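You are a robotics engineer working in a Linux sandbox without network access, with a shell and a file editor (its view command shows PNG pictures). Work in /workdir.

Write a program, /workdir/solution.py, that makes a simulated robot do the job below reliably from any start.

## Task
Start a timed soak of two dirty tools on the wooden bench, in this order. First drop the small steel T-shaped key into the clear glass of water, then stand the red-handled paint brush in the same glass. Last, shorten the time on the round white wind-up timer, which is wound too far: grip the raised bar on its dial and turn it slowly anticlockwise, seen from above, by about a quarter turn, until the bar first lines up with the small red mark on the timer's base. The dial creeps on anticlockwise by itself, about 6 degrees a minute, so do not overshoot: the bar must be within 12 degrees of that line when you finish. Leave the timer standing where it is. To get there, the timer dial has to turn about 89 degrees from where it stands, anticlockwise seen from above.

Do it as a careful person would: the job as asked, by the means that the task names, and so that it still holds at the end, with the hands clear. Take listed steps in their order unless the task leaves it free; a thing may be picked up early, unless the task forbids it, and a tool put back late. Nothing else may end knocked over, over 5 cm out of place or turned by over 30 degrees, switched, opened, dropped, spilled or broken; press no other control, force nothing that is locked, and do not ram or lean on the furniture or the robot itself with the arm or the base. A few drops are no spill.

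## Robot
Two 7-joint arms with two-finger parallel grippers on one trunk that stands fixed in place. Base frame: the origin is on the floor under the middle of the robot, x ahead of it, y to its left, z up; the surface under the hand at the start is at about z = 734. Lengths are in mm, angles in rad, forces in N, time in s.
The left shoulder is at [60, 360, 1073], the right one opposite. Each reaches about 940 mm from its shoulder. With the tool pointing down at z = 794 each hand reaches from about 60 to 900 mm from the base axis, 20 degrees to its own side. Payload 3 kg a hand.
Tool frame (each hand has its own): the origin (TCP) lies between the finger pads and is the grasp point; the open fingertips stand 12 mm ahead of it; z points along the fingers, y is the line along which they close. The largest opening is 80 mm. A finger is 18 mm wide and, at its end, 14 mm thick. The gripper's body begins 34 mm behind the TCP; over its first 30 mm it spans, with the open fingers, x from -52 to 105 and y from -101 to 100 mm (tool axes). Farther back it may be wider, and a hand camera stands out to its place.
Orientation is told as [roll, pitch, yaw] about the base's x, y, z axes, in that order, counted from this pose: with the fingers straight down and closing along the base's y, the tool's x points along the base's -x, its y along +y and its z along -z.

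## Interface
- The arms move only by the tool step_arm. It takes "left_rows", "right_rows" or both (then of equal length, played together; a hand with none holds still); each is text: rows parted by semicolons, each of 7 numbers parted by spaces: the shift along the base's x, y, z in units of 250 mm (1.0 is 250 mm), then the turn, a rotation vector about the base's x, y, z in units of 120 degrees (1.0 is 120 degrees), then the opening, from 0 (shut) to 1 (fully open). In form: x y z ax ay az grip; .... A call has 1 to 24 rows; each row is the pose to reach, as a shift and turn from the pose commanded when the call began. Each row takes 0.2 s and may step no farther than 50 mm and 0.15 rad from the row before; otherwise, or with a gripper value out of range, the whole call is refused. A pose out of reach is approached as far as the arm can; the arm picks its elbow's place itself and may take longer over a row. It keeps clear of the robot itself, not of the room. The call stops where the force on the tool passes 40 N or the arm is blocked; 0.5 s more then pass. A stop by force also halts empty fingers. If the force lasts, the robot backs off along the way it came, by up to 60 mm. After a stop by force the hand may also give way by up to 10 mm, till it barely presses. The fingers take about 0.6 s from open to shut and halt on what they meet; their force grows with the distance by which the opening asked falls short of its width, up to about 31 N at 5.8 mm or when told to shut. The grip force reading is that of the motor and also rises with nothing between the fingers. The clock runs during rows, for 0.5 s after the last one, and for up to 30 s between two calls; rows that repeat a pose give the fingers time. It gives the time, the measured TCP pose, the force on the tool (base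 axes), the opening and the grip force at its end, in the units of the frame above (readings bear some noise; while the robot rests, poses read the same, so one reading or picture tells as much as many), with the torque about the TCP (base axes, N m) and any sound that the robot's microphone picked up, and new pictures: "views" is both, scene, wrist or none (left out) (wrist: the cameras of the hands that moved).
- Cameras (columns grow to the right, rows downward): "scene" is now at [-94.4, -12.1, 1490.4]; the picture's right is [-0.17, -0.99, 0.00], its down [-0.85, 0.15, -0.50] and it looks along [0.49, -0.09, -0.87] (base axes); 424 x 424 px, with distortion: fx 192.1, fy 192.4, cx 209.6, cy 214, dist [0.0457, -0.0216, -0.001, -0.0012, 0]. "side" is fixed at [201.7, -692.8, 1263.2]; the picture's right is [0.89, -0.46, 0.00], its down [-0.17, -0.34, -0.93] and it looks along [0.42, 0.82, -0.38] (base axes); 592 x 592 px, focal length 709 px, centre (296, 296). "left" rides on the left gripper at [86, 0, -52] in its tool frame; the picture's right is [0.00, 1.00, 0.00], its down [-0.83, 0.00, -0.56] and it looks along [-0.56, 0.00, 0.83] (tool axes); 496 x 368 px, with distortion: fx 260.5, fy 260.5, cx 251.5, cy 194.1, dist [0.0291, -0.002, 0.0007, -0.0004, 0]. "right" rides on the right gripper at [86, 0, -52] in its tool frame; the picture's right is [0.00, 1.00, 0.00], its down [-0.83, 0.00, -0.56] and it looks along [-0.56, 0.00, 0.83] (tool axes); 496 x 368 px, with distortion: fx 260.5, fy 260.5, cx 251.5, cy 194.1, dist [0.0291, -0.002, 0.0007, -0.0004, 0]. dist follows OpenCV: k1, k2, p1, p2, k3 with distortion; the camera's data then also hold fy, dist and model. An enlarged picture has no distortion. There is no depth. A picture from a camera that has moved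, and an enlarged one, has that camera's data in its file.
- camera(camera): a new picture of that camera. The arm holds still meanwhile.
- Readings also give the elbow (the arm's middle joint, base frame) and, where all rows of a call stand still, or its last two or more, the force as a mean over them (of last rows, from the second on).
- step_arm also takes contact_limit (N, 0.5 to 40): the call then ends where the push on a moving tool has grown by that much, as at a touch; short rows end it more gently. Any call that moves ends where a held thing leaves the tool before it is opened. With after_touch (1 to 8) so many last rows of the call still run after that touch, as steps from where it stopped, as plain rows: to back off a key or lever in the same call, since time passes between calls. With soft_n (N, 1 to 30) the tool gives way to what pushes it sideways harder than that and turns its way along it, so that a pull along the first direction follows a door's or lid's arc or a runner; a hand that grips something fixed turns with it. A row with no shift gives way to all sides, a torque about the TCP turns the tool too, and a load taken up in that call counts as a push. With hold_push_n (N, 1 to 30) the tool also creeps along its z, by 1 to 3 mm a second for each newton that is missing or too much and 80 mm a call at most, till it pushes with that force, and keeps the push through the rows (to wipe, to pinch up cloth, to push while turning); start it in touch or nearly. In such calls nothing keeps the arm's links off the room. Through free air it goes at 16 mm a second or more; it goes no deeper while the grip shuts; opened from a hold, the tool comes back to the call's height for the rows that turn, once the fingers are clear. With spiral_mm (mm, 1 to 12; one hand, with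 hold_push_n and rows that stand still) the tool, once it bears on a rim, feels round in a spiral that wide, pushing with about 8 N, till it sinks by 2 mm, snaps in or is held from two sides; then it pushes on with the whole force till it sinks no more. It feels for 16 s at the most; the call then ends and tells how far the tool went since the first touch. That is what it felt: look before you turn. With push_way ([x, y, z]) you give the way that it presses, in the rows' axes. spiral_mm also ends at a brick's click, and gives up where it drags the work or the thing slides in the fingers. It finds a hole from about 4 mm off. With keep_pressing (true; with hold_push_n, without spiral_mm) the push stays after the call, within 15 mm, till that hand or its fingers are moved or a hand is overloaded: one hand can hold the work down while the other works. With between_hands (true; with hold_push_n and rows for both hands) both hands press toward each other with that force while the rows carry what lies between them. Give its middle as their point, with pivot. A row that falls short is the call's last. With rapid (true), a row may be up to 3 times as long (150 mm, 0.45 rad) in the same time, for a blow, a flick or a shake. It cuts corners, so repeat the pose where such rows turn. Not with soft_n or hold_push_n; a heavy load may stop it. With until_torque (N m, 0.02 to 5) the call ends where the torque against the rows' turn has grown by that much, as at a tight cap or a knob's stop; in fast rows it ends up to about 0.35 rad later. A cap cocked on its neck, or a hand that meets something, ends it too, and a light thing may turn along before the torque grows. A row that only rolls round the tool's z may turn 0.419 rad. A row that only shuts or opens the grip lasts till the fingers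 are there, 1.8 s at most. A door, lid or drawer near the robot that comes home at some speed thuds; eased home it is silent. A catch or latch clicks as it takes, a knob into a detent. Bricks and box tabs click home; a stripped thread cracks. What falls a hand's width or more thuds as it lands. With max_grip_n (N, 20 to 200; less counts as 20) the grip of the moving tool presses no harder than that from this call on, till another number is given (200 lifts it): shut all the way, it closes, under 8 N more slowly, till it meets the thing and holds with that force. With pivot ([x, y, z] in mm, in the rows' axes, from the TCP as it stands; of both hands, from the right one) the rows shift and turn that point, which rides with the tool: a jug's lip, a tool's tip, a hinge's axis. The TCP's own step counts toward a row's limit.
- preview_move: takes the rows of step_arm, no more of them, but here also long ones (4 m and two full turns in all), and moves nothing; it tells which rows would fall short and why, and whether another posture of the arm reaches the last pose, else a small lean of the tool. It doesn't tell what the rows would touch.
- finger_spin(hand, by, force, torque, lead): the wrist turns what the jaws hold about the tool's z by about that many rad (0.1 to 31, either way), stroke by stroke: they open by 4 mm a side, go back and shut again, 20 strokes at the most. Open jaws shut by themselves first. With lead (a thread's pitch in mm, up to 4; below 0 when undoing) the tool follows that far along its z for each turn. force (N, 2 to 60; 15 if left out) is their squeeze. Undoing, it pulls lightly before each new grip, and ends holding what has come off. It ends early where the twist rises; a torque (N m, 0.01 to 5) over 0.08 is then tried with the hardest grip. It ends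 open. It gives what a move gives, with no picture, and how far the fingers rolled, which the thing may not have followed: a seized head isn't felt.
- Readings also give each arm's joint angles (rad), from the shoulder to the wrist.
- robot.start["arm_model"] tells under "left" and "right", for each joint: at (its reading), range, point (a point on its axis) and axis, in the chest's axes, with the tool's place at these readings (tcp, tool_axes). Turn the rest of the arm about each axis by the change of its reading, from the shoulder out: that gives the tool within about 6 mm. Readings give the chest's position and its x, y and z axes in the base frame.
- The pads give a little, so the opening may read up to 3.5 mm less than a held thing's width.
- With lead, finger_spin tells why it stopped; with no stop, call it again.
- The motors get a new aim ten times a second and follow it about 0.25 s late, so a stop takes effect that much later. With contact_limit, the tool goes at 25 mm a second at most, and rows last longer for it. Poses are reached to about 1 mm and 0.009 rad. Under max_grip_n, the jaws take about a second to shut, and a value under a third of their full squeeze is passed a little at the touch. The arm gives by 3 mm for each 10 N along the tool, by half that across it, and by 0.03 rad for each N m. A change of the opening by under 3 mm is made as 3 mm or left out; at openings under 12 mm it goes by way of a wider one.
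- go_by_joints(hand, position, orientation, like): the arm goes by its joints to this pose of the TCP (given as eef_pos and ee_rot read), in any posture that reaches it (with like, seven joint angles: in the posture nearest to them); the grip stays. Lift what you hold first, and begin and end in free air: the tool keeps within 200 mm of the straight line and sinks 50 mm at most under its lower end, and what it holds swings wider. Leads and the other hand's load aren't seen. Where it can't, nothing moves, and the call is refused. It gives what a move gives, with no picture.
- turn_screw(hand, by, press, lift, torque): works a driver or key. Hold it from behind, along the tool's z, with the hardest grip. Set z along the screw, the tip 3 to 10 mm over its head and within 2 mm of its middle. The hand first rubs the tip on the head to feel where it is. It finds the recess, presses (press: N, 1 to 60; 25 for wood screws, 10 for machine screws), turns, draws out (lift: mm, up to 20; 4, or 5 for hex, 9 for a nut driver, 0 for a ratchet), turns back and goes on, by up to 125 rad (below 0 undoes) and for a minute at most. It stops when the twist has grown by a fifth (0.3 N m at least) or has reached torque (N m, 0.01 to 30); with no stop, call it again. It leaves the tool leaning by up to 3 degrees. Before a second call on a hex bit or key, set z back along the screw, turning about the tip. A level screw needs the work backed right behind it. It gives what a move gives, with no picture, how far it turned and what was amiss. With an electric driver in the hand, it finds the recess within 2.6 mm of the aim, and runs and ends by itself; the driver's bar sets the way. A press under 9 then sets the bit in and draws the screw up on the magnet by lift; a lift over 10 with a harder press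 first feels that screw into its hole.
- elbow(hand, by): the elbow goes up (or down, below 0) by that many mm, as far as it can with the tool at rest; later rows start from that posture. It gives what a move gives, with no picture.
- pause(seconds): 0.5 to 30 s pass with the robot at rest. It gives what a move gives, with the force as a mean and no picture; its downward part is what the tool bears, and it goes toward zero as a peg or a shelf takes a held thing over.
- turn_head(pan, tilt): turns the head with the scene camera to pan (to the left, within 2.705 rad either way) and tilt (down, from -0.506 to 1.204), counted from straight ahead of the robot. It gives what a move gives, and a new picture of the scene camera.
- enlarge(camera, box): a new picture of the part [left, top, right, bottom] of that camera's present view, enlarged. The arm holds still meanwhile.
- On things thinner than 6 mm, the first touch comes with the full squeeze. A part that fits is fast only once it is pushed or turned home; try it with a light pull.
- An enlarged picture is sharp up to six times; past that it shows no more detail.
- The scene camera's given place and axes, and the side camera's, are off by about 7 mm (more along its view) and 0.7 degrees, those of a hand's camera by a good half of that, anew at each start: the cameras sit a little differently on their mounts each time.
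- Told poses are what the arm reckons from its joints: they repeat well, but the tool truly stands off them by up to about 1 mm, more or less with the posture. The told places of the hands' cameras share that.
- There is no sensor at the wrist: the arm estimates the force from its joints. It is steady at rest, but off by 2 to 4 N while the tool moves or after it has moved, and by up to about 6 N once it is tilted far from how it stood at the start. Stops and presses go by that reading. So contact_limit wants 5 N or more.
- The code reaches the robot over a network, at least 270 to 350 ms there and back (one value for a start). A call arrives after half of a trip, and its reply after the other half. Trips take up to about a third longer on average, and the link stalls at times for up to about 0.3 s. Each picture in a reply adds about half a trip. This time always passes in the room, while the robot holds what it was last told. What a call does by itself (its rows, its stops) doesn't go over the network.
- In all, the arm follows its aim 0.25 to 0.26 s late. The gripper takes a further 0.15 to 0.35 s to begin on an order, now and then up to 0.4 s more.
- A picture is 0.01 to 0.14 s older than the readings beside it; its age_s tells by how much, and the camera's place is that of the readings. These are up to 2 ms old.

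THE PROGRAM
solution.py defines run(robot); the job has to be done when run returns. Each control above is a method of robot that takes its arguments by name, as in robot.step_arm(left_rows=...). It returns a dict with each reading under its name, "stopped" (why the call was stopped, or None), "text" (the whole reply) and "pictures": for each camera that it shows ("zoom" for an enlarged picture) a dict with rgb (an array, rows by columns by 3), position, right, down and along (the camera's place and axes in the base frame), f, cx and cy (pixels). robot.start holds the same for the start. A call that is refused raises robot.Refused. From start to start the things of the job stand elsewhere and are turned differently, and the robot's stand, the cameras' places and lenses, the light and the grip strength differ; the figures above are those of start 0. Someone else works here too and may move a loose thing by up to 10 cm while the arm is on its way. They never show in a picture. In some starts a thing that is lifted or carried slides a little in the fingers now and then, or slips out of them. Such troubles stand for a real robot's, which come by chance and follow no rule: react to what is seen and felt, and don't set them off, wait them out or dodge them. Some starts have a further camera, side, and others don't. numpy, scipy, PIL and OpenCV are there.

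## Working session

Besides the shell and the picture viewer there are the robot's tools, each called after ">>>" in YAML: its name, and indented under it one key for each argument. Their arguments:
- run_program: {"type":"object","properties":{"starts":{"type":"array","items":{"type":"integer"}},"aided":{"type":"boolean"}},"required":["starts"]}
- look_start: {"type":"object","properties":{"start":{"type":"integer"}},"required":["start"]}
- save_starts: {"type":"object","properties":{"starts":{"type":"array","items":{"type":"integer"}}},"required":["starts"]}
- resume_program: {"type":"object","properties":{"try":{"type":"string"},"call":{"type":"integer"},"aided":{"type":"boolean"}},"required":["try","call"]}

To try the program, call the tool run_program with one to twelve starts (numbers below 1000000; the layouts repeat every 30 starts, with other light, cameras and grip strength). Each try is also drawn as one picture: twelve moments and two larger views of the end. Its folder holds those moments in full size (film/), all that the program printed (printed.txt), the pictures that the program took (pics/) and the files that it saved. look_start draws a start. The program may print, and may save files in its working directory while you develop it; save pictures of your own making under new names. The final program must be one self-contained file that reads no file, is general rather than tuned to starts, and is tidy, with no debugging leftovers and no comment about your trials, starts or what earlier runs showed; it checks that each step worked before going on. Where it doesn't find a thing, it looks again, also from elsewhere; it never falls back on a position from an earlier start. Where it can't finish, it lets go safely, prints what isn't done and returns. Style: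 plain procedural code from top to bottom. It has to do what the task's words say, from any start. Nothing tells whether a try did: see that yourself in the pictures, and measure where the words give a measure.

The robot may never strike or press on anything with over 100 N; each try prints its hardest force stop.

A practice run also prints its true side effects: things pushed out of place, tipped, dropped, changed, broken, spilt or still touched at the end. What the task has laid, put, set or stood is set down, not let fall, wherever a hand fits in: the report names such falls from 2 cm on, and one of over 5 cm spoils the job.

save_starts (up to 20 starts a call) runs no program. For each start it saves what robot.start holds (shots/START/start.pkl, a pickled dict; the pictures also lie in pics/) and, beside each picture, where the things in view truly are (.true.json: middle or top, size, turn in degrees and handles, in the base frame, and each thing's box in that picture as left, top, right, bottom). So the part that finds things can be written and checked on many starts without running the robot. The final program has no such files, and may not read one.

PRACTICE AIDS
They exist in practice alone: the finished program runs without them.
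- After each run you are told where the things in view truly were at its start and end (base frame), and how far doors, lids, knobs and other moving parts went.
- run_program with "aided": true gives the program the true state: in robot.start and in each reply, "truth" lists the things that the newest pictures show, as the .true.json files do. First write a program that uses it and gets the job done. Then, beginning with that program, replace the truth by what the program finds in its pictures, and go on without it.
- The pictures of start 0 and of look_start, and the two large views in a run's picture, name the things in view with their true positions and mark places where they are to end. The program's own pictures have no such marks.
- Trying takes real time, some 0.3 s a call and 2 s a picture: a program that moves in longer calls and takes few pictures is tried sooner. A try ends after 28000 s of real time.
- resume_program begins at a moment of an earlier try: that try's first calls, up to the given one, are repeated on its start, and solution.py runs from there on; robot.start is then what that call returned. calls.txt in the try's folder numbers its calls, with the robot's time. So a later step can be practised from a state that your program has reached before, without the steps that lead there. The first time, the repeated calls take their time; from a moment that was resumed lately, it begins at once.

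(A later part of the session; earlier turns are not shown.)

```bash
cd /workdir; cat > summ.py <<'E'
import json,pickle,glob,os
for s in range(30):
    if not os.path.exists(f'shots/{s}'): continue
    d=pickle.load(open(f'shots/{s}/start.pkl','rb'))
    th={}
    for f in glob.glob(f'shots/{s}/pics/*.true.json'):
        for t in json.load(open(f))['things']: th[t['name']]=t
    print('---',s,list(d['pictures']),d['left_eef_pos'],d['right_eef_pos'],d['head pan, tilt'],d['chest position'])
    for n,t in th.items():
        if any(k in n for k in ['key','glass','brush','timer']) and 'keyboard' not in n:
            print('   ',n,t['centre'],t.get('size'),t.get('yaw'),t.get('tilt'),t.get('foot_top_z'),t.get('now'),t.get('handles'))
    print('    others:',[n for n in th if not any(k in n for k in ['t key','glass tumb','paint brush','timer'])])
E
python3 summ.py
```

```text
--- 0 ['scene', 'right', 'left', 'side'] [594.3, 201.2, 1114.8] [633.4, -274.4, 1145.5] [-0.171, 1.049] [0.0, -0.0, 1072.8]
    small steel t key [636.0, -59.0, 738.0] [61.0, 26.0, 7.0] 86.0 0 [734.0, 741.0] None None
    glass tumbler [545.0, -58.0, 780.0] [80.0, 78.0, 92.0] -90.0 0 [734.0, 826.0] None None
    medium red paint brush [591.0, 66.0, 741.0] [195.0, 40.0, 14.0] 31.0 0 [734.0, 749.0] None None
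    timer dial [667.0, -163.0, 763.0] None None None None 268.8 [[667.0, -163.0, 768.0]]
    round wind-up timer [667.0, -163.0, 747.0] [72.0, 72.0, 25.0] -63.0 0 [734.0, 759.0] None None
    others: ['black webbing strap', 'pale grey light switch', 'big led bulb', 'brown capacitor', 'blue bottle opener', 'red perfume bottle', 'keyboard power slider', 'green aaa battery', 'grey aaa battery', 'black keyboard']
--- 1 ['scene', 'right', 'left', 'side'] [532.9, 263.3, 1071.6] [536.2, -282.8, 1051.9] [0.164, 0.775] [-0.1, -0.1, 1073.0]
    small steel t key [602.0, -79.0, 738.0] [61.0, 26.0, 7.0] -5.0 0 [734.0, 741.0] None None
    glass tumbler [595.0, -8.0, 780.0] [80.0, 78.0, 92.0] -90.0 0 [734.0, 826.0] None None
    medium red paint brush [641.0, 116.0, 741.0] [195.0, 40.0, 14.0] 31.0 0 [734.0, 749.0] None None
    timer dial [717.0, -113.0, 763.0] None None None None 268.9 [[717.0, -113.0, 768.0]]
    others: ['black and red screwdriver', 'black webbing strap', 'brown capacitor', 'keyboard power slider', 'junction box lid', 'pale grey light switch', 'black keyboard', 'white junction box', 'green aaa battery', 'grey aaa battery', 'black aerial']
--- 2 ['scene', 'right', 'left', 'side'] [557.5, 198.1, 1072.1] [484.6, -200.2, 1084.4] [0.086, 0.796] [-0.1, -0.0, 1073.0]
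    small steel t key [766.0, -27.0, 738.0] [61.0, 26.0, 7.0] -154.0 0 [734.0, 741.0] None None
    glass tumbler [645.0, -8.0, 780.0] [80.0, 78.0, 92.0] -90.0 0 [734.0, 826.0] None None
    medium red paint brush [691.0, 116.0, 741.0] [195.0, 40.0, 14.0] 31.0 0 [734.0, 749.0] None None
    timer dial [767.0, -113.0, 763.0] None None None None 268.9 [[767.0, -113.0, 768.0]]
    others: ['black webbing strap', 'pale grey light switch', 'black power adapter', 'big led bulb', 'keyboard power slider', 'black and red screwdriver', 'blue bottle opener', 'brown capacitor', 'grey aaa battery', 'black aerial', 'red perfume bottle']
--- 3 ['scene', 'right', 'left', 'side'] [446.0, 261.5, 1087.2] [582.7, -198.3, 1095.8] [0.086, 0.96] [-0.2, -0.0, 1072.9]
    small steel t key [635.0, 30.0, 738.0] [61.0, 26.0, 7.0] -41.0 0 [734.0, 741.0] None None
    glass tumbler [545.0, 42.0, 780.0] [80.0, 78.0, 92.0] -90.0 0 [734.0, 826.0] None None
    medium red paint brush [591.0, 166.0, 741.0] [195.0, 40.0, 14.0] 31.0 0 [734.0, 749.0] None None
    timer dial [667.0, -63.0, 763.0] None None None None 268.9 [[667.0, -63.0, 768.0]]
    round wind-up timer [667.0, -63.0, 747.0] [72.0, 72.0, 25.0] -63.0 0 [734.0, 759.0] None None
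    others: ['brown capacitor', 'keyboard power slider', 'black keyboard', 'green aaa battery', 'black and red screwdriver', 'grey aaa battery', 'black webbing strap', 'carriage guide rod', 'pale grey light switch', 'black lens carriage']
--- 4 ['scene', 'right', 'left', 'side'] [534.3, 228.9, 1061.3] [572.3, -257.4, 1054.4] [0.094, 0.754] [0.1, 0.0, 1072.8]
    small steel t key [586.0, -30.0, 738.0] [61.0, 26.0, 7.0] 5.0 0 [734.0, 741.0] None None
    glass tumbler [595.0, 42.0, 780.0] [80.0, 78.0, 92.0] -90.0 0 [734.0, 826.0] None None
    medium red paint brush [641.0, 166.0, 741.0] [195.0, 40.0, 14.0] 31.0 0 [734.0, 749.0] None None
    timer dial [717.0, -63.0, 763.0] None None None None 268.8 [[717.0, -63.0, 768.0]]
    others: ['black and red screwdriver', 'junction box lid', 'brown capacitor', 'black webbing strap', 'black keyboard', 'keyboard power slider', 'white junction box', 'black power adapter', 'green aaa battery', 'pale grey light switch', 'grey aaa battery']
--- 5 ['scene', 'right', 'left', 'side'] [599.4, 184.4, 1046.9] [503.4, -328.5, 1092.1] [-0.236, 1.047] [-0.1, 0.0, 1072.9]
    small steel t key [673.0, -55.0, 738.0] [61.0, 26.0, 7.0] 150.0 0 [734.0, 741.0] None None
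    glass tumbler [541.0, -86.0, 780.0] [80.0, 78.0, 92.0] 41.0 0 [734.0, 826.0] None None
    medium red paint brush [591.0, 66.0, 741.0] [195.0, 40.0, 14.0] 31.0 0 [734.0, 749.0] None None
    timer dial [667.0, -163.0, 763.0] None None None None 268.9 [[667.0, -163.0, 768.0]]
    others: ['black webbing strap', 'big led bulb', 'pale grey light switch', 'blue bottle opener', 'red perfume bottle', 'black power adapter', 'black and red screwdriver', 'perfume bottle sprayer', 'grey battery cover', 'brown capacitor', 'keyboard power slider']
--- 6 ['scene', 'right', 'left', 'side'] [502.6, 304.3, 1111.9] [489.9, -159.3, 1096.3] [0.244, 0.86] [-0.1, -0.1, 1073.0]
    small steel t key [695.0, 35.0, 738.0] [61.0, 26.0, 7.0] -6.0 0 [734.0, 741.0] None None
    glass tumbler [595.0, 42.0, 780.0] [80.0, 78.0, 92.0] -90.0 0 [734.0, 826.0] None None
    medium red paint brush [641.0, 166.0, 741.0] [195.0, 40.0, 14.0] 31.0 0 [734.0, 749.0] None None
    timer dial [717.0, -63.0, 763.0] None None None None 268.9 [[717.0, -63.0, 768.0]]
    round wind-up timer [717.0, -63.0, 747.0] [72.0, 72.0, 25.0] -63.0 0 [734.0, 759.0] None None
    others: ['black webbing strap', 'keyboard power slider', 'pale grey light switch', 'brown capacitor', 'black and red screwdriver', 'grey aaa battery', 'green aaa battery', 'black keyboard', 'black aerial', 'junction box lid']
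--- 7 ['scene', 'right', 'left', 'side'] [524.0, 131.9, 1100.2] [586.5, -285.9, 1125.4] [0.056, 0.983] [0.1, -0.0, 1073.1]
    small steel t key [499.0, -199.0, 738.0] [61.0, 26.0, 7.0] -94.0 0 [734.0, 741.0] None None
    glass tumbler [545.0, -8.0, 780.0] [80.0, 78.0, 92.0] -90.0 0 [734.0, 826.0] None None
    medium red paint brush [591.0, 116.0, 741.0] [195.0, 40.0, 14.0] 31.0 0 [734.0, 749.0] None None
    timer dial [667.0, -113.0, 763.0] None None None None 268.8 [[667.0, -113.0, 768.0]]
    others: ['black power adapter', 'big led bulb', 'black webbing strap', 'brown capacitor', 'black and red screwdriver', 'keyboard power slider', 'black keyboard', 'green aaa battery', 'grey aaa battery', 'pale grey light switch', 'carriage guide rod']
--- 8 ['scene', 'right', 'left', 'side'] [600.7, 200.7, 1071.6] [635.5, -206.7, 1123.7] [0.106, 0.908] [0.2, -0.0, 1073.0]
    small steel t key [661.0, -12.0, 738.0] [61.0, 26.0, 7.0] 170.0 0 [734.0, 741.0] None None
    glass tumbler [545.0, -8.0, 780.0] [80.0, 78.0, 92.0] -90.0 0 [734.0, 826.0] None None
    medium red paint brush [591.0, 116.0, 741.0] [195.0, 40.0, 14.0] 31.0 0 [734.0, 749.0] None None
    timer dial [667.0, -113.0, 763.0] None None None None 268.8 [[667.0, -113.0, 768.0]]
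    others: ['big led bulb', 'black webbing strap', 'pale grey light switch', 'black power adapter', 'blue bottle opener', 'red perfume bottle', 'brown capacitor', 'keyboard power slider', 'grey battery cover', 'green aaa battery', 'grey aaa battery']
--- 9 ['scene', 'right', 'left', 'side'] [636.6, 282.7, 1067.4] [630.6, -263.5, 1097.9] [0.305, 0.63] [-0.0, 0.1, 1073.0]
    small steel t key [727.0, 39.0, 738.0] [61.0, 26.0, 7.0] 62.0 0 [734.0, 741.0] None None
    glass tumbler [619.0, 26.0, 780.0] [80.0, 78.0, 92.0] -88.0 0 [734.0, 826.0] None None
    medium red paint brush [691.0, 167.0, 741.0] [195.0, 40.0, 14.0] 31.0 0 [734.0, 749.0] None None
    timer dial [767.0, -63.0, 763.0] None None None None 268.8 [[767.0, -63.0, 768.0]]
    others: ['black webbing strap', 'pale grey light switch', 'black and red screwdriver', 'big led bulb', 'black power adapter', 'junction box lid', 'blue bottle opener', 'brown capacitor', 'black keyboard', 'keyboard power slider', 'red perfume bottle']
--- 10 ['scene', 'right', 'left', 'side'] [640.2, 247.4, 1091.6] [548.7, -226.7, 1116.2] [0.122, 0.92] [0.2, -0.0, 1073.0]
    small steel t key [727.0, -11.0, 738.0] [61.0, 26.0, 7.0] 80.0 0 [734.0, 741.0] None None
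    glass tumbler [641.0, -43.0, 780.0] [80.0, 78.0, 92.0] 26.0 0 [734.0, 826.0] None None
    medium red paint brush [691.0, 116.0, 741.0] [195.0, 40.0, 14.0] 31.0 0 [734.0, 749.0] None None
    timer dial [767.0, -113.0, 763.0] None None None None 268.8 [[767.0, -113.0, 768.0]]
    others: ['black webbing strap', 'pale grey light switch', 'big led bulb', 'blue bottle opener', 'red perfume bottle', 'black power adapter', 'keyboard power slider', 'black and red screwdriver', 'brown capacitor', 'black aerial', 'grey aaa battery']
--- 11 ['scene', 'right', 'left', 'side'] [600.0, 349.7, 1127.7] [587.3, -259.5, 1079.5] [-0.054, 0.628] [0.1, -0.1, 1073.0]
    small steel t key [704.0, 23.0, 738.0] [61.0, 26.0, 7.0] 173.0 0 [734.0, 741.0] None None
    glass tumbler [572.0, 26.0, 780.0] [80.0, 78.0, 92.0] -178.0 0 [734.0, 826.0] None None
    medium red paint brush [641.0, 166.0, 741.0] [195.0, 40.0, 14.0] 31.0 0 [734.0, 749.0] None None
    timer dial [717.0, -63.0, 763.0] None None None None 268.8 [[717.0, -63.0, 768.0]]
    others: ['black and red screwdriver', 'junction box lid', 'brown capacitor', 'black keyboard', 'keyboard power slider', 'white junction box', 'green aaa battery', 'grey aaa battery', 'carriage guide rod', 'black webbing strap', 'pale grey light switch']
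--- 12 ['scene', 'right', 'left', 'side'] [609.4, 276.6, 1065.8] [570.8, -313.9, 1038.4] [-0.037, 0.841] [-0.1, -0.0, 1073.0]
    small steel t key [530.0, -87.0, 738.0] [61.0, 26.0, 7.0] 0.0 0 [734.0, 741.0] None None
    glass tumbler [545.0, -8.0, 780.0] [80.0, 78.0, 92.0] -90.0 0 [734.0, 826.0] None None
    medium red paint brush [591.0, 116.0, 741.0] [195.0, 40.0, 14.0] 31.0 0 [734.0, 749.0] None None
    timer dial [667.0, -113.0, 763.0] None None None None 268.8 [[667.0, -113.0, 768.0]]
    others: ['black and red screwdriver', 'brown capacitor', 'black keyboard', 'keyboard power slider', 'junction box lid', 'black webbing strap', 'green aaa battery', 'pale grey light switch', 'white junction box', 'carriage guide rod', 'grey aaa battery']
--- 13 ['scene', 'right', 'left', 'side'] [614.8, 217.2, 1041.4] [608.1, -324.2, 1074.6] [0.155, 0.979] [-0.0, 0.0, 1073.1]
    small steel t key [609.0, -79.0, 738.0] [61.0, 26.0, 7.0] -12.0 0 [734.0, 741.0] None None
    glass tumbler [595.0, -8.0, 780.0] [80.0, 78.0, 92.0] -90.0 0 [734.0, 826.0] None None
    medium red paint brush [641.0, 116.0, 741.0] [195.0, 40.0, 14.0] 31.0 0 [734.0, 749.0] None None
    timer dial [717.0, -113.0, 763.0] None None None None 268.8 [[717.0, -113.0, 768.0]]
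    others: ['black webbing strap', 'pale grey light switch', 'big led bulb', 'black and red screwdriver', 'black power adapter', 'blue bottle opener', 'junction box lid', 'red perfume bottle', 'brown capacitor', 'black keyboard', 'keyboard power slider']
--- 14 ['scene', 'right', 'left', 'side'] [532.3, 163.8, 1101.7] [489.4, -216.3, 1098.4] [-0.209, 0.637] [-0.0, 0.1, 1073.0]
    small steel t key [619.0, -85.0, 738.0] [61.0, 26.0, 7.0] 10.0 0 [734.0, 741.0] None None
    glass tumbler [595.0, -8.0, 780.0] [80.0, 78.0, 92.0] -90.0 0 [734.0, 826.0] None None
    medium red paint brush [641.0, 117.0, 741.0] [195.0, 40.0, 14.0] 31.0 0 [734.0, 749.0] None None
    timer dial [717.0, -113.0, 763.0] None None None None 268.9 [[717.0, -113.0, 768.0]]
    others: ['black webbing strap', 'black power adapter', 'keyboard power slider', 'big led bulb', 'brown capacitor', 'black and red screwdriver', 'pale grey light switch', 'grey aaa battery', 'green aaa battery', 'black keyboard', 'junction box lid']
--- 15 ['scene', 'right', 'left', 'side'] [580.6, 282.8, 1082.1] [605.6, -160.3, 1067.7] [-0.056, 0.71] [0.1, 0.1, 1073.0]
    small steel t key [736.0, 29.0, 738.0] [61.0, 26.0, 7.0] -162.0 0 [734.0, 741.0] None None
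    glass tumbler [582.0, 5.0, 780.0] [80.0, 78.0, 92.0] 138.0 0 [734.0, 826.0] None None
    medium red paint brush [641.0, 166.0, 741.0] [195.0, 40.0, 14.0] 31.0 0 [734.0, 749.0] None None
    timer dial [717.0, -63.0, 763.0] None None None None 268.8 [[717.0, -63.0, 768.0]]
    round wind-up timer [717.0, -63.0, 747.0] [72.0, 72.0, 25.0] -63.0 0 [734.0, 759.0] None None
    others: ['brown capacitor', 'keyboard power slider', 'grey aaa battery', 'green aaa battery', 'black webbing strap', 'black keyboard', 'black and red screwdriver', 'pale grey light switch', 'big led bulb', 'black lens carriage']
--- 16 ['scene', 'right', 'left', 'side'] [625.9, 231.7, 1146.6] [521.3, -242.6, 1116.7] [0.136, 0.719] [0.1, -0.1, 1073.0]
    small steel t key [639.0, -30.0, 738.0] [61.0, 26.0, 7.0] -16.0 0 [734.0, 741.0] None None
    glass tumbler [545.0, -8.0, 780.0] [80.0, 78.0, 92.0] -90.0 0 [734.0, 826.0] None None
    medium red paint brush [591.0, 116.0, 741.0] [195.0, 40.0, 14.0] 31.0 0 [734.0, 749.0] None None
    timer dial [667.0, -113.0, 763.0] None None None None 268.8 [[667.0, -113.0, 768.0]]
    round wind-up timer [667.0, -113.0, 747.0] [72.0, 72.0, 25.0] -63.0 0 [734.0, 759.0] None None
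    others: ['brown capacitor', 'keyboard power slider', 'black and red screwdriver', 'black keyboard', 'grey aaa battery', 'green aaa battery', 'big led bulb', 'black webbing strap', 'pale grey light switch', 'blue bottle opener']
--- 17 ['scene', 'right', 'left', 'side'] [499.4, 163.5, 1057.9] [624.9, -263.3, 1123.1] [0.237, 0.981] [0.0, -0.1, 1072.8]
    small steel t key [748.0, -28.0, 738.0] [61.0, 26.0, 7.0] -164.0 0 [734.0, 741.0] None None
    glass tumbler [595.0, -8.0, 780.0] [80.0, 78.0, 92.0] -90.0 0 [734.0, 826.0] None None
    medium red paint brush [641.0, 116.0, 741.0] [195.0, 40.0, 14.0] 31.0 0 [734.0, 749.0] None None
    timer dial [717.0, -113.0, 763.0] None None None None 268.8 [[717.0, -113.0, 768.0]]
    others: ['black webbing strap', 'black power adapter', 'pale grey light switch', 'brown capacitor', 'big led bulb', 'keyboard power slider', 'black and red screwdriver', 'black keyboard', 'green aaa battery', 'grey aaa battery', 'carriage guide rod']
--- 18 ['scene', 'right', 'left', 'side'] [595.3, 238.9, 1114.2] [613.1, -253.9, 1118.4] [0.195, 0.96] [0.1, 0.1, 1073.1]
    small steel t key [822.0, -1.0, 738.0] [61.0, 26.0, 7.0] -19.0 0 [734.0, 741.0] None None
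    glass tumbler [645.0, -8.0, 780.0] [80.0, 78.0, 92.0] -90.0 0 [734.0, 826.0] None None
    medium red paint brush [691.0, 116.0, 741.0] [195.0, 40.0, 14.0] 31.0 0 [734.0, 749.0] None None
    timer dial [767.0, -113.0, 763.0] None None None None 268.8 [[767.0, -113.0, 768.0]]
    others: ['black webbing strap', 'brown capacitor', 'black and red screwdriver', 'keyboard power slider', 'pale grey light switch', 'black keyboard', 'green aaa battery', 'grey aaa battery', 'junction box lid', 'big led bulb', 'black power adapter']
--- 19 ['scene', 'right', 'left', 'side'] [529.8, 164.7, 1100.6] [528.8, -229.1, 1085.5] [0.061, 0.777] [-0.1, 0.1, 1073.0]
    small steel t key [706.0, -22.0, 738.0] [61.0, 26.0, 7.0] -136.0 0 [734.0, 741.0] None None
    glass tumbler [595.0, -8.0, 780.0] [80.0, 78.0, 92.0] -90.0 0 [734.0, 826.0] None None
    medium red paint brush [641.0, 116.0, 741.0] [195.0, 40.0, 14.0] 31.0 0 [734.0, 749.0] None None
    timer dial [717.0, -113.0, 763.0] None None None None 268.9 [[717.0, -113.0, 768.0]]
    round wind-up timer [717.0, -113.0, 747.0] [72.0, 72.0, 25.0] -63.0 0 [734.0, 759.0] None None
    others: ['keyboard power slider', 'brown capacitor', 'black and red screwdriver', 'black webbing strap', 'grey aaa battery', 'green aaa battery', 'black keyboard', 'black power adapter', 'big led bulb', 'pale grey light switch']
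--- 20 ['scene', 'right', 'left', 'side'] [488.3, 250.3, 1067.0] [538.0, -186.9, 1085.6] [-0.077, 0.916] [0.1, 0.1, 1072.9]
    small steel t key [733.0, 33.0, 738.0] [61.0, 26.0, 7.0] -99.0 0 [734.0, 741.0] None None
    glass tumbler [653.0, 5.0, 780.0] [80.0, 78.0, 92.0] 168.0 0 [734.0, 826.0] None None
    medium red paint brush [691.0, 166.0, 741.0] [195.0, 40.0, 14.0] 31.0 0 [734.0, 749.0] None None
    timer dial [767.0, -63.0, 763.0] None None None None 268.9 [[767.0, -63.0, 768.0]]
    others: ['black webbing strap', 'black and red screwdriver', 'keyboard power slider', 'brown capacitor', 'pale grey light switch', 'grey aaa battery', 'black keyboard', 'junction box lid', 'green aaa battery', 'black power adapter', 'white junction box']
--- 21 ['scene', 'right', 'left', 'side'] [563.7, 328.8, 1085.9] [645.7, -214.0, 1127.8] [0.026, 0.85] [0.0, -0.0, 1073.0]
    small steel t key [667.0, 38.0, 738.0] [61.0, 26.0, 7.0] 151.0 0 [734.0, 741.0] None None
    glass tumbler [545.0, 42.0, 780.0] [80.0, 78.0, 92.0] -90.0 0 [734.0, 826.0] None None
    medium red paint brush [591.0, 166.0, 741.0] [195.0, 40.0, 14.0] 31.0 0 [734.0, 749.0] None None
    timer dial [667.0, -63.0, 763.0] None None None None 268.8 [[667.0, -63.0, 768.0]]
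    others: ['black webbing strap', 'pale grey light switch', 'red perfume bottle', 'blue bottle opener', 'brown capacitor', 'big led bulb', 'keyboard power slider', 'black keyboard', 'green aaa battery', 'carriage guide rod', 'black aerial']
--- 22 ['scene', 'right', 'left', 'side'] [501.2, 214.6, 1044.2] [468.8, -214.3, 1102.9] [0.234, 0.922] [0.1, -0.0, 1073.0]
    small steel t key [681.0, 25.0, 738.0] [61.0, 26.0, 7.0] 18.0 0 [734.0, 741.0] None None
    glass tumbler [595.0, 42.0, 780.0] [80.0, 78.0, 92.0] -90.0 0 [734.0, 826.0] None None
    medium red paint brush [641.0, 167.0, 741.0] [195.0, 40.0, 14.0] 31.0 0 [734.0, 749.0] None None
    timer dial [717.0, -63.0, 763.0] None None None None 268.9 [[717.0, -63.0, 768.0]]
    others: ['black webbing strap', 'black power adapter', 'pale grey light switch', 'big led bulb', 'black and red screwdriver', 'blue bottle opener', 'junction box lid', 'keyboard power slider', 'brown capacitor', 'white junction box', 'grey battery cover']
--- 23 ['scene', 'right', 'left', 'side'] [619.8, 209.6, 1080.2] [599.9, -216.9, 1044.4] [-0.26, 0.899] [-0.0, 0.1, 1072.9]
    small steel t key [567.0, -82.0, 738.0] [61.0, 26.0, 7.0] -171.0 0 [734.0, 741.0] None None
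    glass tumbler [595.0, -8.0, 780.0] [80.0, 78.0, 92.0] -90.0 0 [734.0, 826.0] None None
    medium red paint brush [641.0, 116.0, 741.0] [195.0, 40.0, 14.0] 31.0 0 [734.0, 749.0] None None
    timer dial [717.0, -113.0, 763.0] None None None None 268.8 [[717.0, -113.0, 768.0]]
    round wind-up timer [717.0, -113.0, 747.0] [72.0, 72.0, 25.0] -63.0 0 [734.0, 759.0] None None
    others: ['brown capacitor', 'keyboard power slider', 'grey aaa battery', 'green aaa battery', 'keyboard battery spring', 'black keyboard', 'black and red screwdriver', 'black webbing strap', 'big led bulb', 'pale grey light switch']
--- 24 ['scene', 'right', 'left', 'side'] [587.2, 251.4, 1053.3] [515.1, -230.9, 1050.2] [-0.129, 0.689] [0.1, -0.1, 1073.0]
    small steel t key [711.0, -8.0, 738.0] [61.0, 26.0, 7.0] 10.0 0 [734.0, 741.0] None None
    glass tumbler [595.0, -8.0, 780.0] [80.0, 78.0, 92.0] -90.0 0 [734.0, 826.0] None None
    medium red paint brush [641.0, 116.0, 741.0] [195.0, 40.0, 14.0] 31.0 0 [734.0, 749.0] None None
    timer dial [717.0, -113.0, 763.0] None None None None 268.8 [[717.0, -113.0, 768.0]]
    others: ['black webbing strap', 'pale grey light switch', 'keyboard power slider', 'black and red screwdriver', 'brown capacitor', 'big led bulb', 'blue bottle opener', 'grey aaa battery', 'black keyboard', 'red perfume bottle', 'green aaa battery']
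--- 25 ['scene', 'right', 'left', 'side'] [544.0, 186.1, 1136.2] [596.7, -300.0, 1053.6] [0.087, 0.86] [-0.0, -0.1, 1073.0]
    small steel t key [667.0, -11.0, 738.0] [61.0, 26.0, 7.0] 90.0 0 [734.0, 741.0] None None
    glass tumbler [595.0, -8.0, 780.0] [80.0, 78.0, 92.0] -90.0 0 [734.0, 826.0] None None
    medium red paint brush [641.0, 116.0, 741.0] [195.0, 40.0, 14.0] 31.0 0 [734.0, 749.0] None None
    timer dial [717.0, -113.0, 763.0] None None None None 268.8 [[717.0, -113.0, 768.0]]
    round wind-up timer [717.0, -113.0, 747.0] [72.0, 72.0, 25.0] -63.0 0 [734.0, 759.0] None None
    others: ['black and red screwdriver', 'brown capacitor', 'black keyboard', 'keyboard power slider', 'junction box lid', 'green aaa battery', 'white junction box', 'grey aaa battery', 'carriage guide rod', 'black lens carriage']
--- 26 ['scene', 'right', 'left', 'side'] [499.1, 191.5, 1054.3] [543.2, -265.8, 1081.7] [0.222, 0.784] [0.0, -0.0, 1073.1]
    small steel t key [517.0, -75.0, 738.0] [61.0, 26.0, 7.0] 176.0 0 [734.0, 741.0] None None
    glass tumbler [545.0, -8.0, 780.0] [80.0, 78.0, 92.0] -90.0 0 [734.0, 826.0] None None
    medium red paint brush [591.0, 117.0, 741.0] [195.0, 40.0, 14.0] 31.0 0 [734.0, 749.0] None None
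    timer dial [667.0, -113.0, 763.0] None None None None 268.9 [[667.0, -113.0, 768.0]]
    others: ['black webbing strap', 'pale grey light switch', 'black and red screwdriver', 'brown capacitor', 'black power adapter', 'keyboard power slider', 'big led bulb', 'black keyboard', 'green aaa battery', 'grey aaa battery', 'junction box lid']
--- 27 ['scene', 'right', 'left', 'side'] [539.4, 198.4, 1117.6] [583.8, -274.2, 1073.6] [-0.122, 0.929] [0.0, 0.0, 1073.0]
    small steel t key [683.0, -49.0, 738.0] [61.0, 26.0, 7.0] 17.0 0 [734.0, 741.0] None None
    glass tumbler [589.0, -96.0, 780.0] [80.0, 78.0, 92.0] 14.0 0 [734.0, 826.0] None None
    medium red paint brush [641.0, 66.0, 741.0] [195.0, 40.0, 14.0] 31.0 0 [734.0, 749.0] None None
    timer dial [717.0, -163.0, 763.0] None None None None 268.8 [[717.0, -163.0, 768.0]]
    round wind-up timer [717.0, -163.0, 747.0] [72.0, 72.0, 25.0] -63.0 0 [734.0, 759.0] None None
    others: ['brown capacitor', 'keyboard power slider', 'grey aaa battery', 'black and red screwdriver', 'green aaa battery', 'black keyboard', 'black webbing strap', 'carriage guide rod', 'black lens carriage', 'pale grey light switch']
--- 28 ['scene', 'right', 'left', 'side'] [479.3, 224.4, 1125.8] [634.3, -275.2, 1105.8] [-0.106, 0.82] [-0.1, -0.1, 1072.9]
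    small steel t key [702.0, -12.0, 738.0] [61.0, 26.0, 7.0] -117.0 0 [734.0, 741.0] None None
    glass tumbler [595.0, -8.0, 780.0] [80.0, 78.0, 92.0] -90.0 0 [734.0, 826.0] None None
    medium red paint brush [641.0, 116.0, 741.0] [195.0, 40.0, 14.0] 31.0 0 [734.0, 749.0] None None
    timer dial [717.0, -113.0, 763.0] None None None None 268.9 [[717.0, -113.0, 768.0]]
    round wind-up timer [717.0, -113.0, 747.0] [72.0, 72.0, 25.0] -63.0 0 [734.0, 759.0] None None
    others: ['brown capacitor', 'black and red screwdriver', 'keyboard power slider', 'black keyboard', 'green aaa battery', 'grey aaa battery', 'carriage guide rod', 'junction box lid', 'black lens carriage', 'black webbing strap']
--- 29 ['scene', 'right', 'left', 'side'] [572.9, 275.3, 1044.2] [488.6, -187.7, 1145.7] [-0.187, 0.935] [-0.1, 0.1, 1073.1]
    small steel t key [709.0, -20.0, 738.0] [61.0, 26.0, 7.0] -177.0 0 [734.0, 741.0] None None
    glass tumbler [608.0, -22.0, 780.0] [80.0, 78.0, 92.0] -92.0 0 [734.0, 826.0] None None
    medium red paint brush [641.0, 116.0, 741.0] [195.0, 40.0, 14.0] 31.0 0 [734.0, 749.0] None None
    timer dial [717.0, -113.0, 763.0] None None None None 268.9 [[717.0, -113.0, 768.0]]
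    others: ['black webbing strap', 'pale grey light switch', 'blue bottle opener', 'black aerial', 'red perfume bottle', 'big led bulb', 'black power adapter', 'round yellow sticker', 'white power adapter', 'grey battery cover', 'black trim bar', 'keyboard power slider']
```

```bash
cd /workdir; mkdir -p view; cat > mont.py <<'E'
import sys,cv2,numpy as np
def mont(files,out,cols,scale=1.0):
    ims=[cv2.imread(f) if isinstance(f,str) else f for f in files]
    h=max(i.shape[0] for i in ims); w=max(i.shape[1] for i in ims)
    rows=(len(ims)+cols-1)//cols
    M=np.zeros((rows*h,cols*w,3),np.uint8)
    for k,i in enumerate(ims): M[k//cols*h:k//cols*h+i.shape[0],k%cols*w:k%cols*w+i.shape[1]]=i
    if scale!=1: M=cv2.resize(M,None,fx=scale,fy=scale,interpolation=cv2.INTER_CUBIC if scale>1 else cv2.INTER_AREA)
    cv2.imwrite(out,M)
if __name__=='__main__':
    mont(sys.argv[4:],sys.argv[1],int(sys.argv[2]),float(sys.argv[3]))
E
python3 mont.py view/a.png 2 1.3 shots/{0,1,7,18}/pics/000_side.png
python3 mont.py view/b.png 3 1 shots/{0,1,2,7,12,18}/pics/000_{right,left}.png
```

```text
(no output)
```

View /workdir/view/a.png

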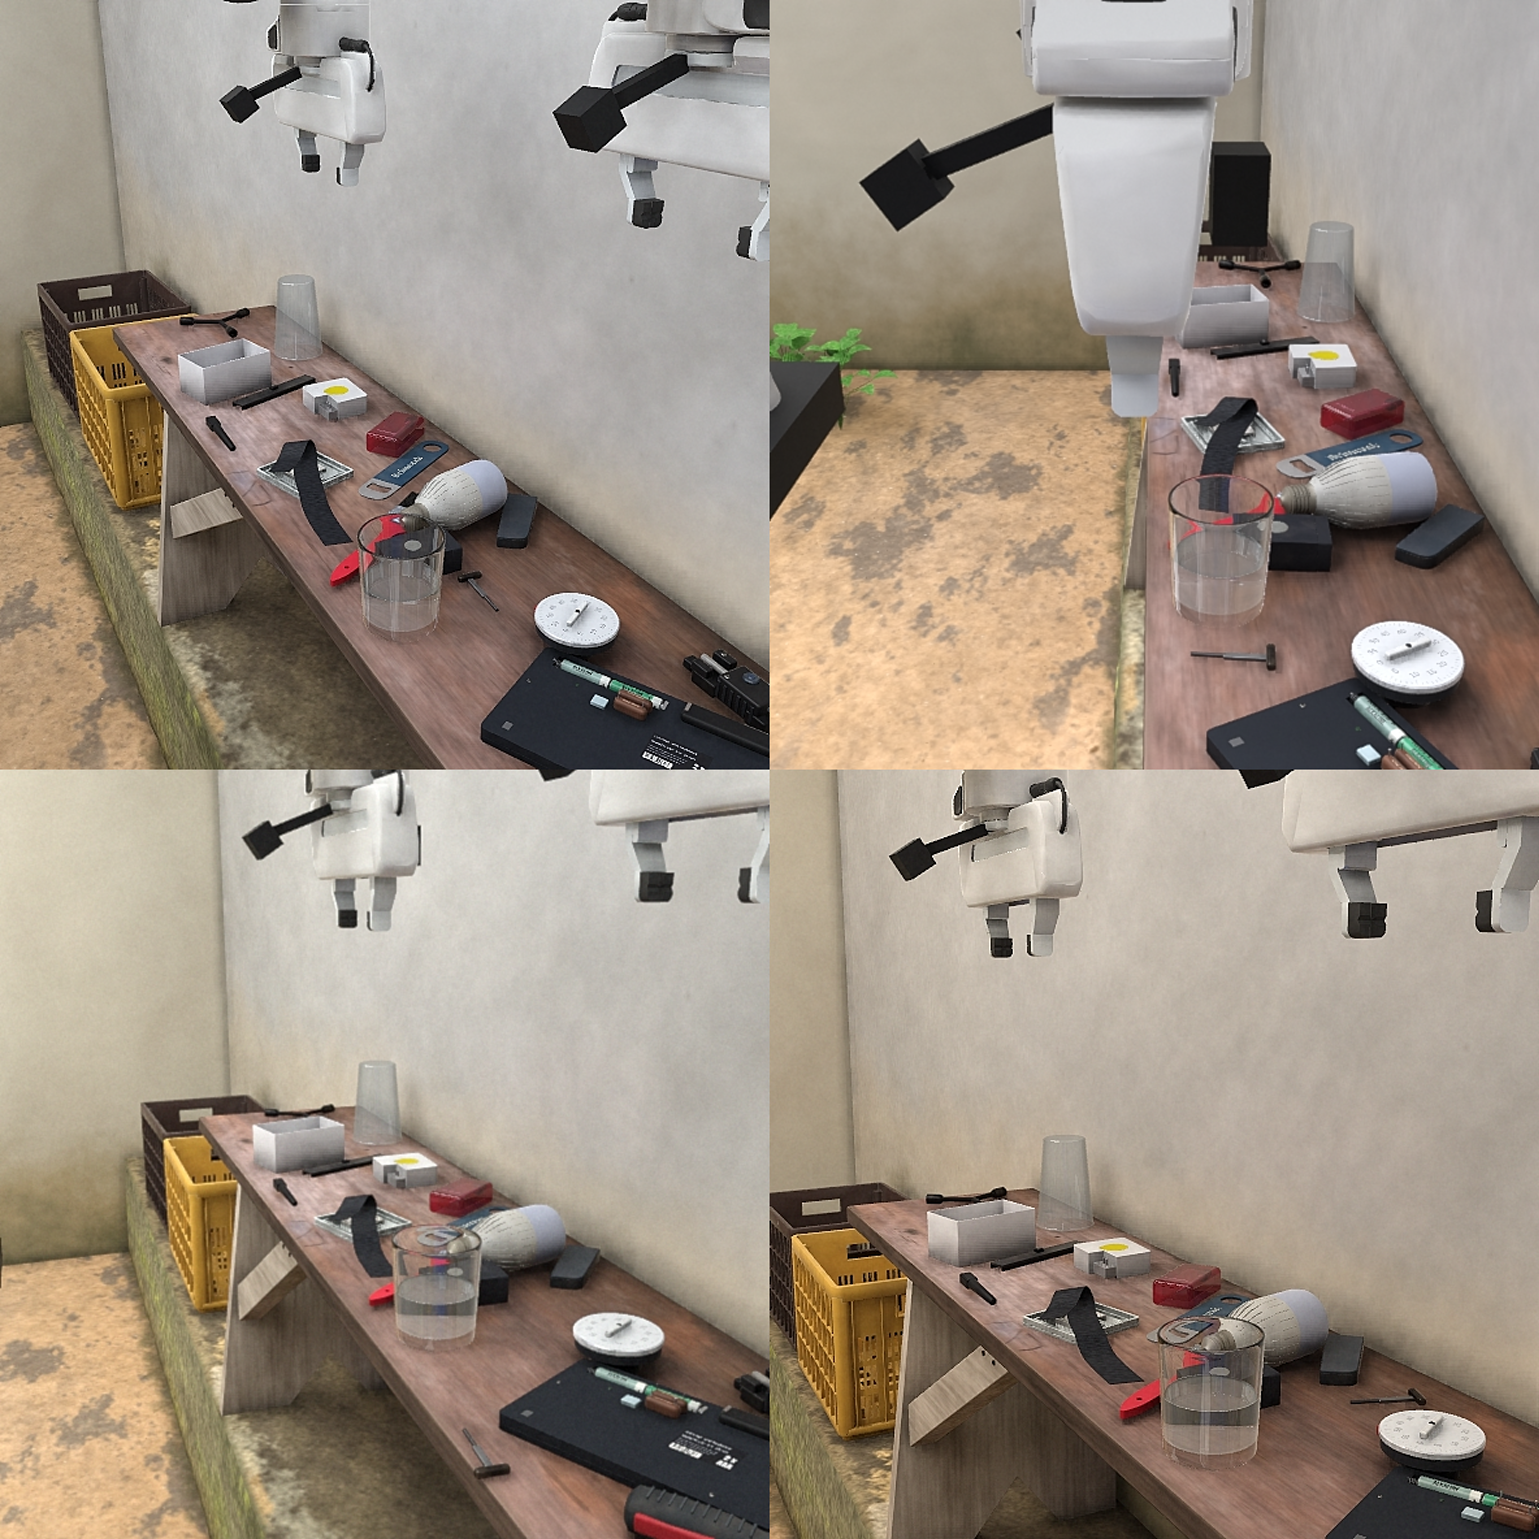

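View /workdir/view/b.png

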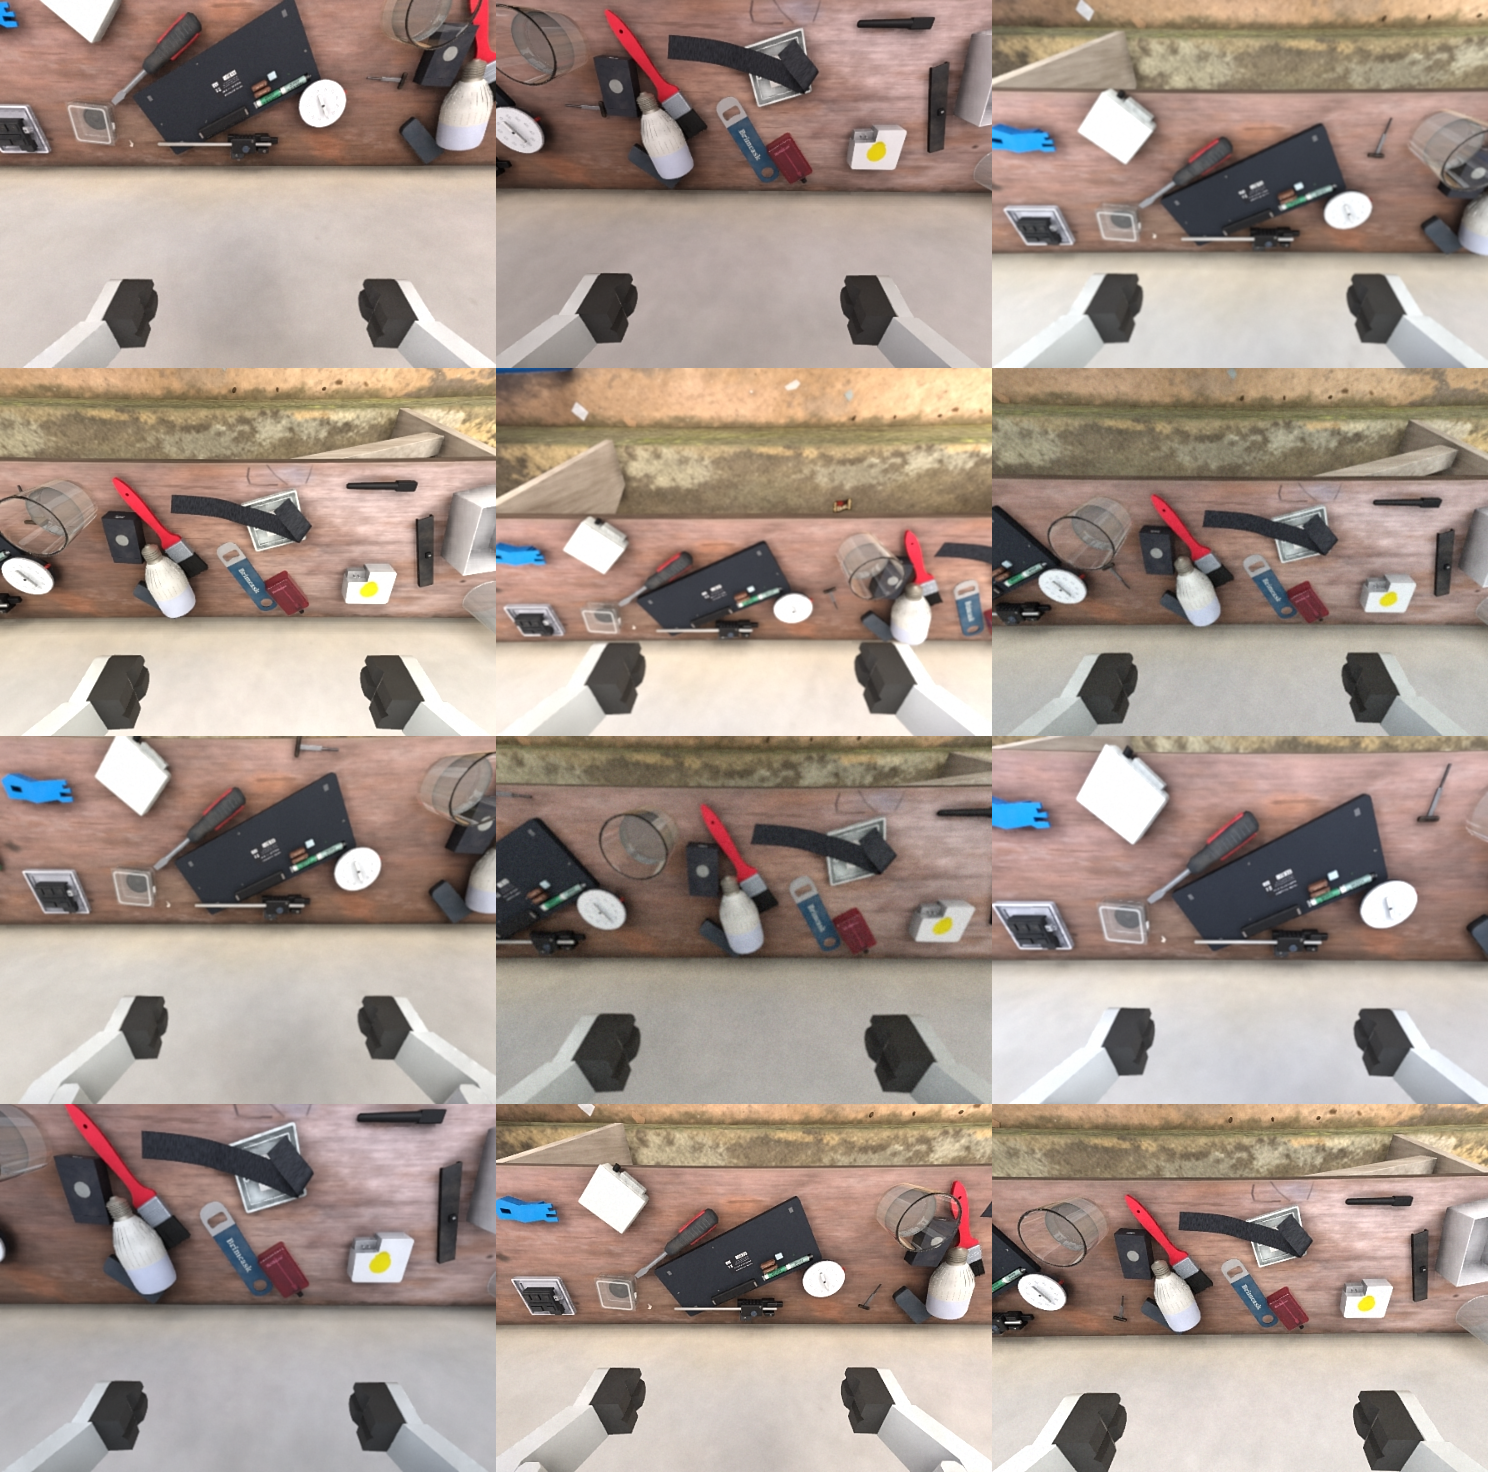

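```bash
cd /workdir; cat > kit.py <<'E'
import numpy as np, cv2, pickle
from scipy.spatial.transform import Rotation as Rot
R0=np.diag([-1.,1,-1])
def pose(r,h):
    return np.array(r[h+'_eef_pos'],float), Rot.from_euler('xyz',r[h+'_ee_rot']).as_matrix()@R0
def ori(yaw=0,pitch=0,roll=0):
    # degrees; pitch>0 = fingers point forward (away from the camera side)
    return Rot.from_euler('z',yaw,degrees=True).as_matrix()@Rot.from_euler('y',-pitch,degrees=True).as_matrix()@Rot.from_euler('x',roll,degrees=True).as_matrix()@R0
class K:
    def __init__(s,robot):
        s.robot=robot; s.r=robot.start; s.grip={h:min(1,s.r[h+'_gripper_width']/80) for h in('left','right')}; s.log=[]
    def move(s,h,p=None,R=None,g=None,step=45,astep=0.14,**kw):
        p0,Q0=pose(s.r,h)
        p=p0 if p is None else np.array(p,float); R=Q0 if R is None else R
        if g is not None: s.grip[h]=g/80
        rv=Rot.from_matrix(R@Q0.T).as_rotvec()
        n=int(max(1,np.ceil(np.linalg.norm(p-p0)/step),np.ceil(np.linalg.norm(rv)/astep)))
        if n>24:
            s.move(h,(p+p0)/2,Rot.from_rotvec(rv/2).as_matrix()@Q0,step=step,astep=astep); return s.move(h,p,R,step=step,astep=astep,**kw)
        rows=';'.join(' '.join('%.5f'%v for v in [*((p-p0)*k/n/250),*(rv*k/n/(2*np.pi/3)),s.grip[h]]) for k in range(1,n+1))
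        s.r=s.robot.step_arm(**{h+'_rows':rows},**kw)
        p1,Q1=pose(s.r,h)
        print('move',h,'t',s.r['t'],p.round(1),'err',(p1-p).round(1),round(np.linalg.norm(Rot.from_matrix(R@Q1.T).as_rotvec()),3),'F',s.r[h+'_contact_force'],'w',s.r[h+'_gripper_width'],s.r['stopped'])
        return s.r
    def pic(s,c,box=None,tag=''):
        r=s.robot.camera(camera=c) if box is None else s.robot.enlarge(camera=c,box=[int(b) for b in box])
        p=dict(list(r['pictures'].values())[0]); p['tag']=tag; p['cam']=c; p['poses']={h:pose(s.r,h) for h in('left','right')}; p['truth']=r.get('truth')
        s.log.append(p); s.last=r
        return p
    def save(s): pickle.dump(s.log,open('log.pkl','wb'))
def proj(c,P):
    d=np.asarray(P,float)-c['position']; z=d@c['along']; x=d@c['right']/z; y=d@c['down']/z
    if c.get('dist') is not None:
        k1,k2,p1,p2,k3=c['dist']; r2=x*x+y*y; g=1+k1*r2+k2*r2*r2+k3*r2**3
        x,y=x*g+2*p1*x*y+p2*(r2+2*x*x), y*g+p1*(r2+2*y*y)+2*p2*x*y
    return np.stack([c['f']*x+c['cx'],c.get('fy',c['f'])*y+c['cy']],-1)
E
cat > e1.py <<'E'
def run(robot):
    k=K(robot)
    def zoom(h,P,half,tag):
        c=k.pic(h,tag=tag); u,v=proj(c,P)
        k.pic(h,[u-half*4/3,v-half,u+half*4/3,v+half],tag+'z')
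    print(robot.start.keys())
    k.move('left',[520,350,1100])
    k.move('right',[667,-163,900],ori(0,0))
    print(k.r['text'])
    zoom('right',[667,-163,760],62,'timer')
    print(k.last['text'], k.last.keys())
    k.move('right',[600,-163,880],ori(0,-25))
    zoom('right',[667,-163,760],62,'timer')
    k.move('right',[660,-190,900],ori(70,0))
    zoom('right',[667,-163,760],62,'timer')
    k.move('right',[660,-120,920],ori(-60,0))
    zoom('right',[667,-163,760],62,'timer')
    k.move('right',[640,-60,920],ori(0,-20))
    zoom('right',[636,-59,738],62,'key')
    k.move('right',[520,-60,900],ori(0,0))
    zoom('right',[545,-58,800],100,'glass')
    k.move('right',[500,-300,1000],ori(0,0))
    k.move('left',[590,80,930],ori(0,-25))
    zoom('left',[591,66,741],120,'brush')
    k.move('left',[620,130,860],ori(-70,0))
    zoom('left',[630,80,741],100,'brush')
    k.move('left',[560,60,900],ori(30,0))
    zoom('left',[630,80,741],100,'brush')
    k.move('left',[520,250,1000],ori(0,0))
    k.move('right',[520,-100,1100],ori(90,56))
    k.pic('right',tag='hand')
    k.move('left',[520,250,1000],ori(-90,0))
    k.pic('right',tag='hand')
    k.move('left',[520,250,1000],ori(60,0),g=0)
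    k.pic('right',tag='hand')
    k.save()
E
cat kit.py e1.py > solution.py
```

```text
(no output)
```

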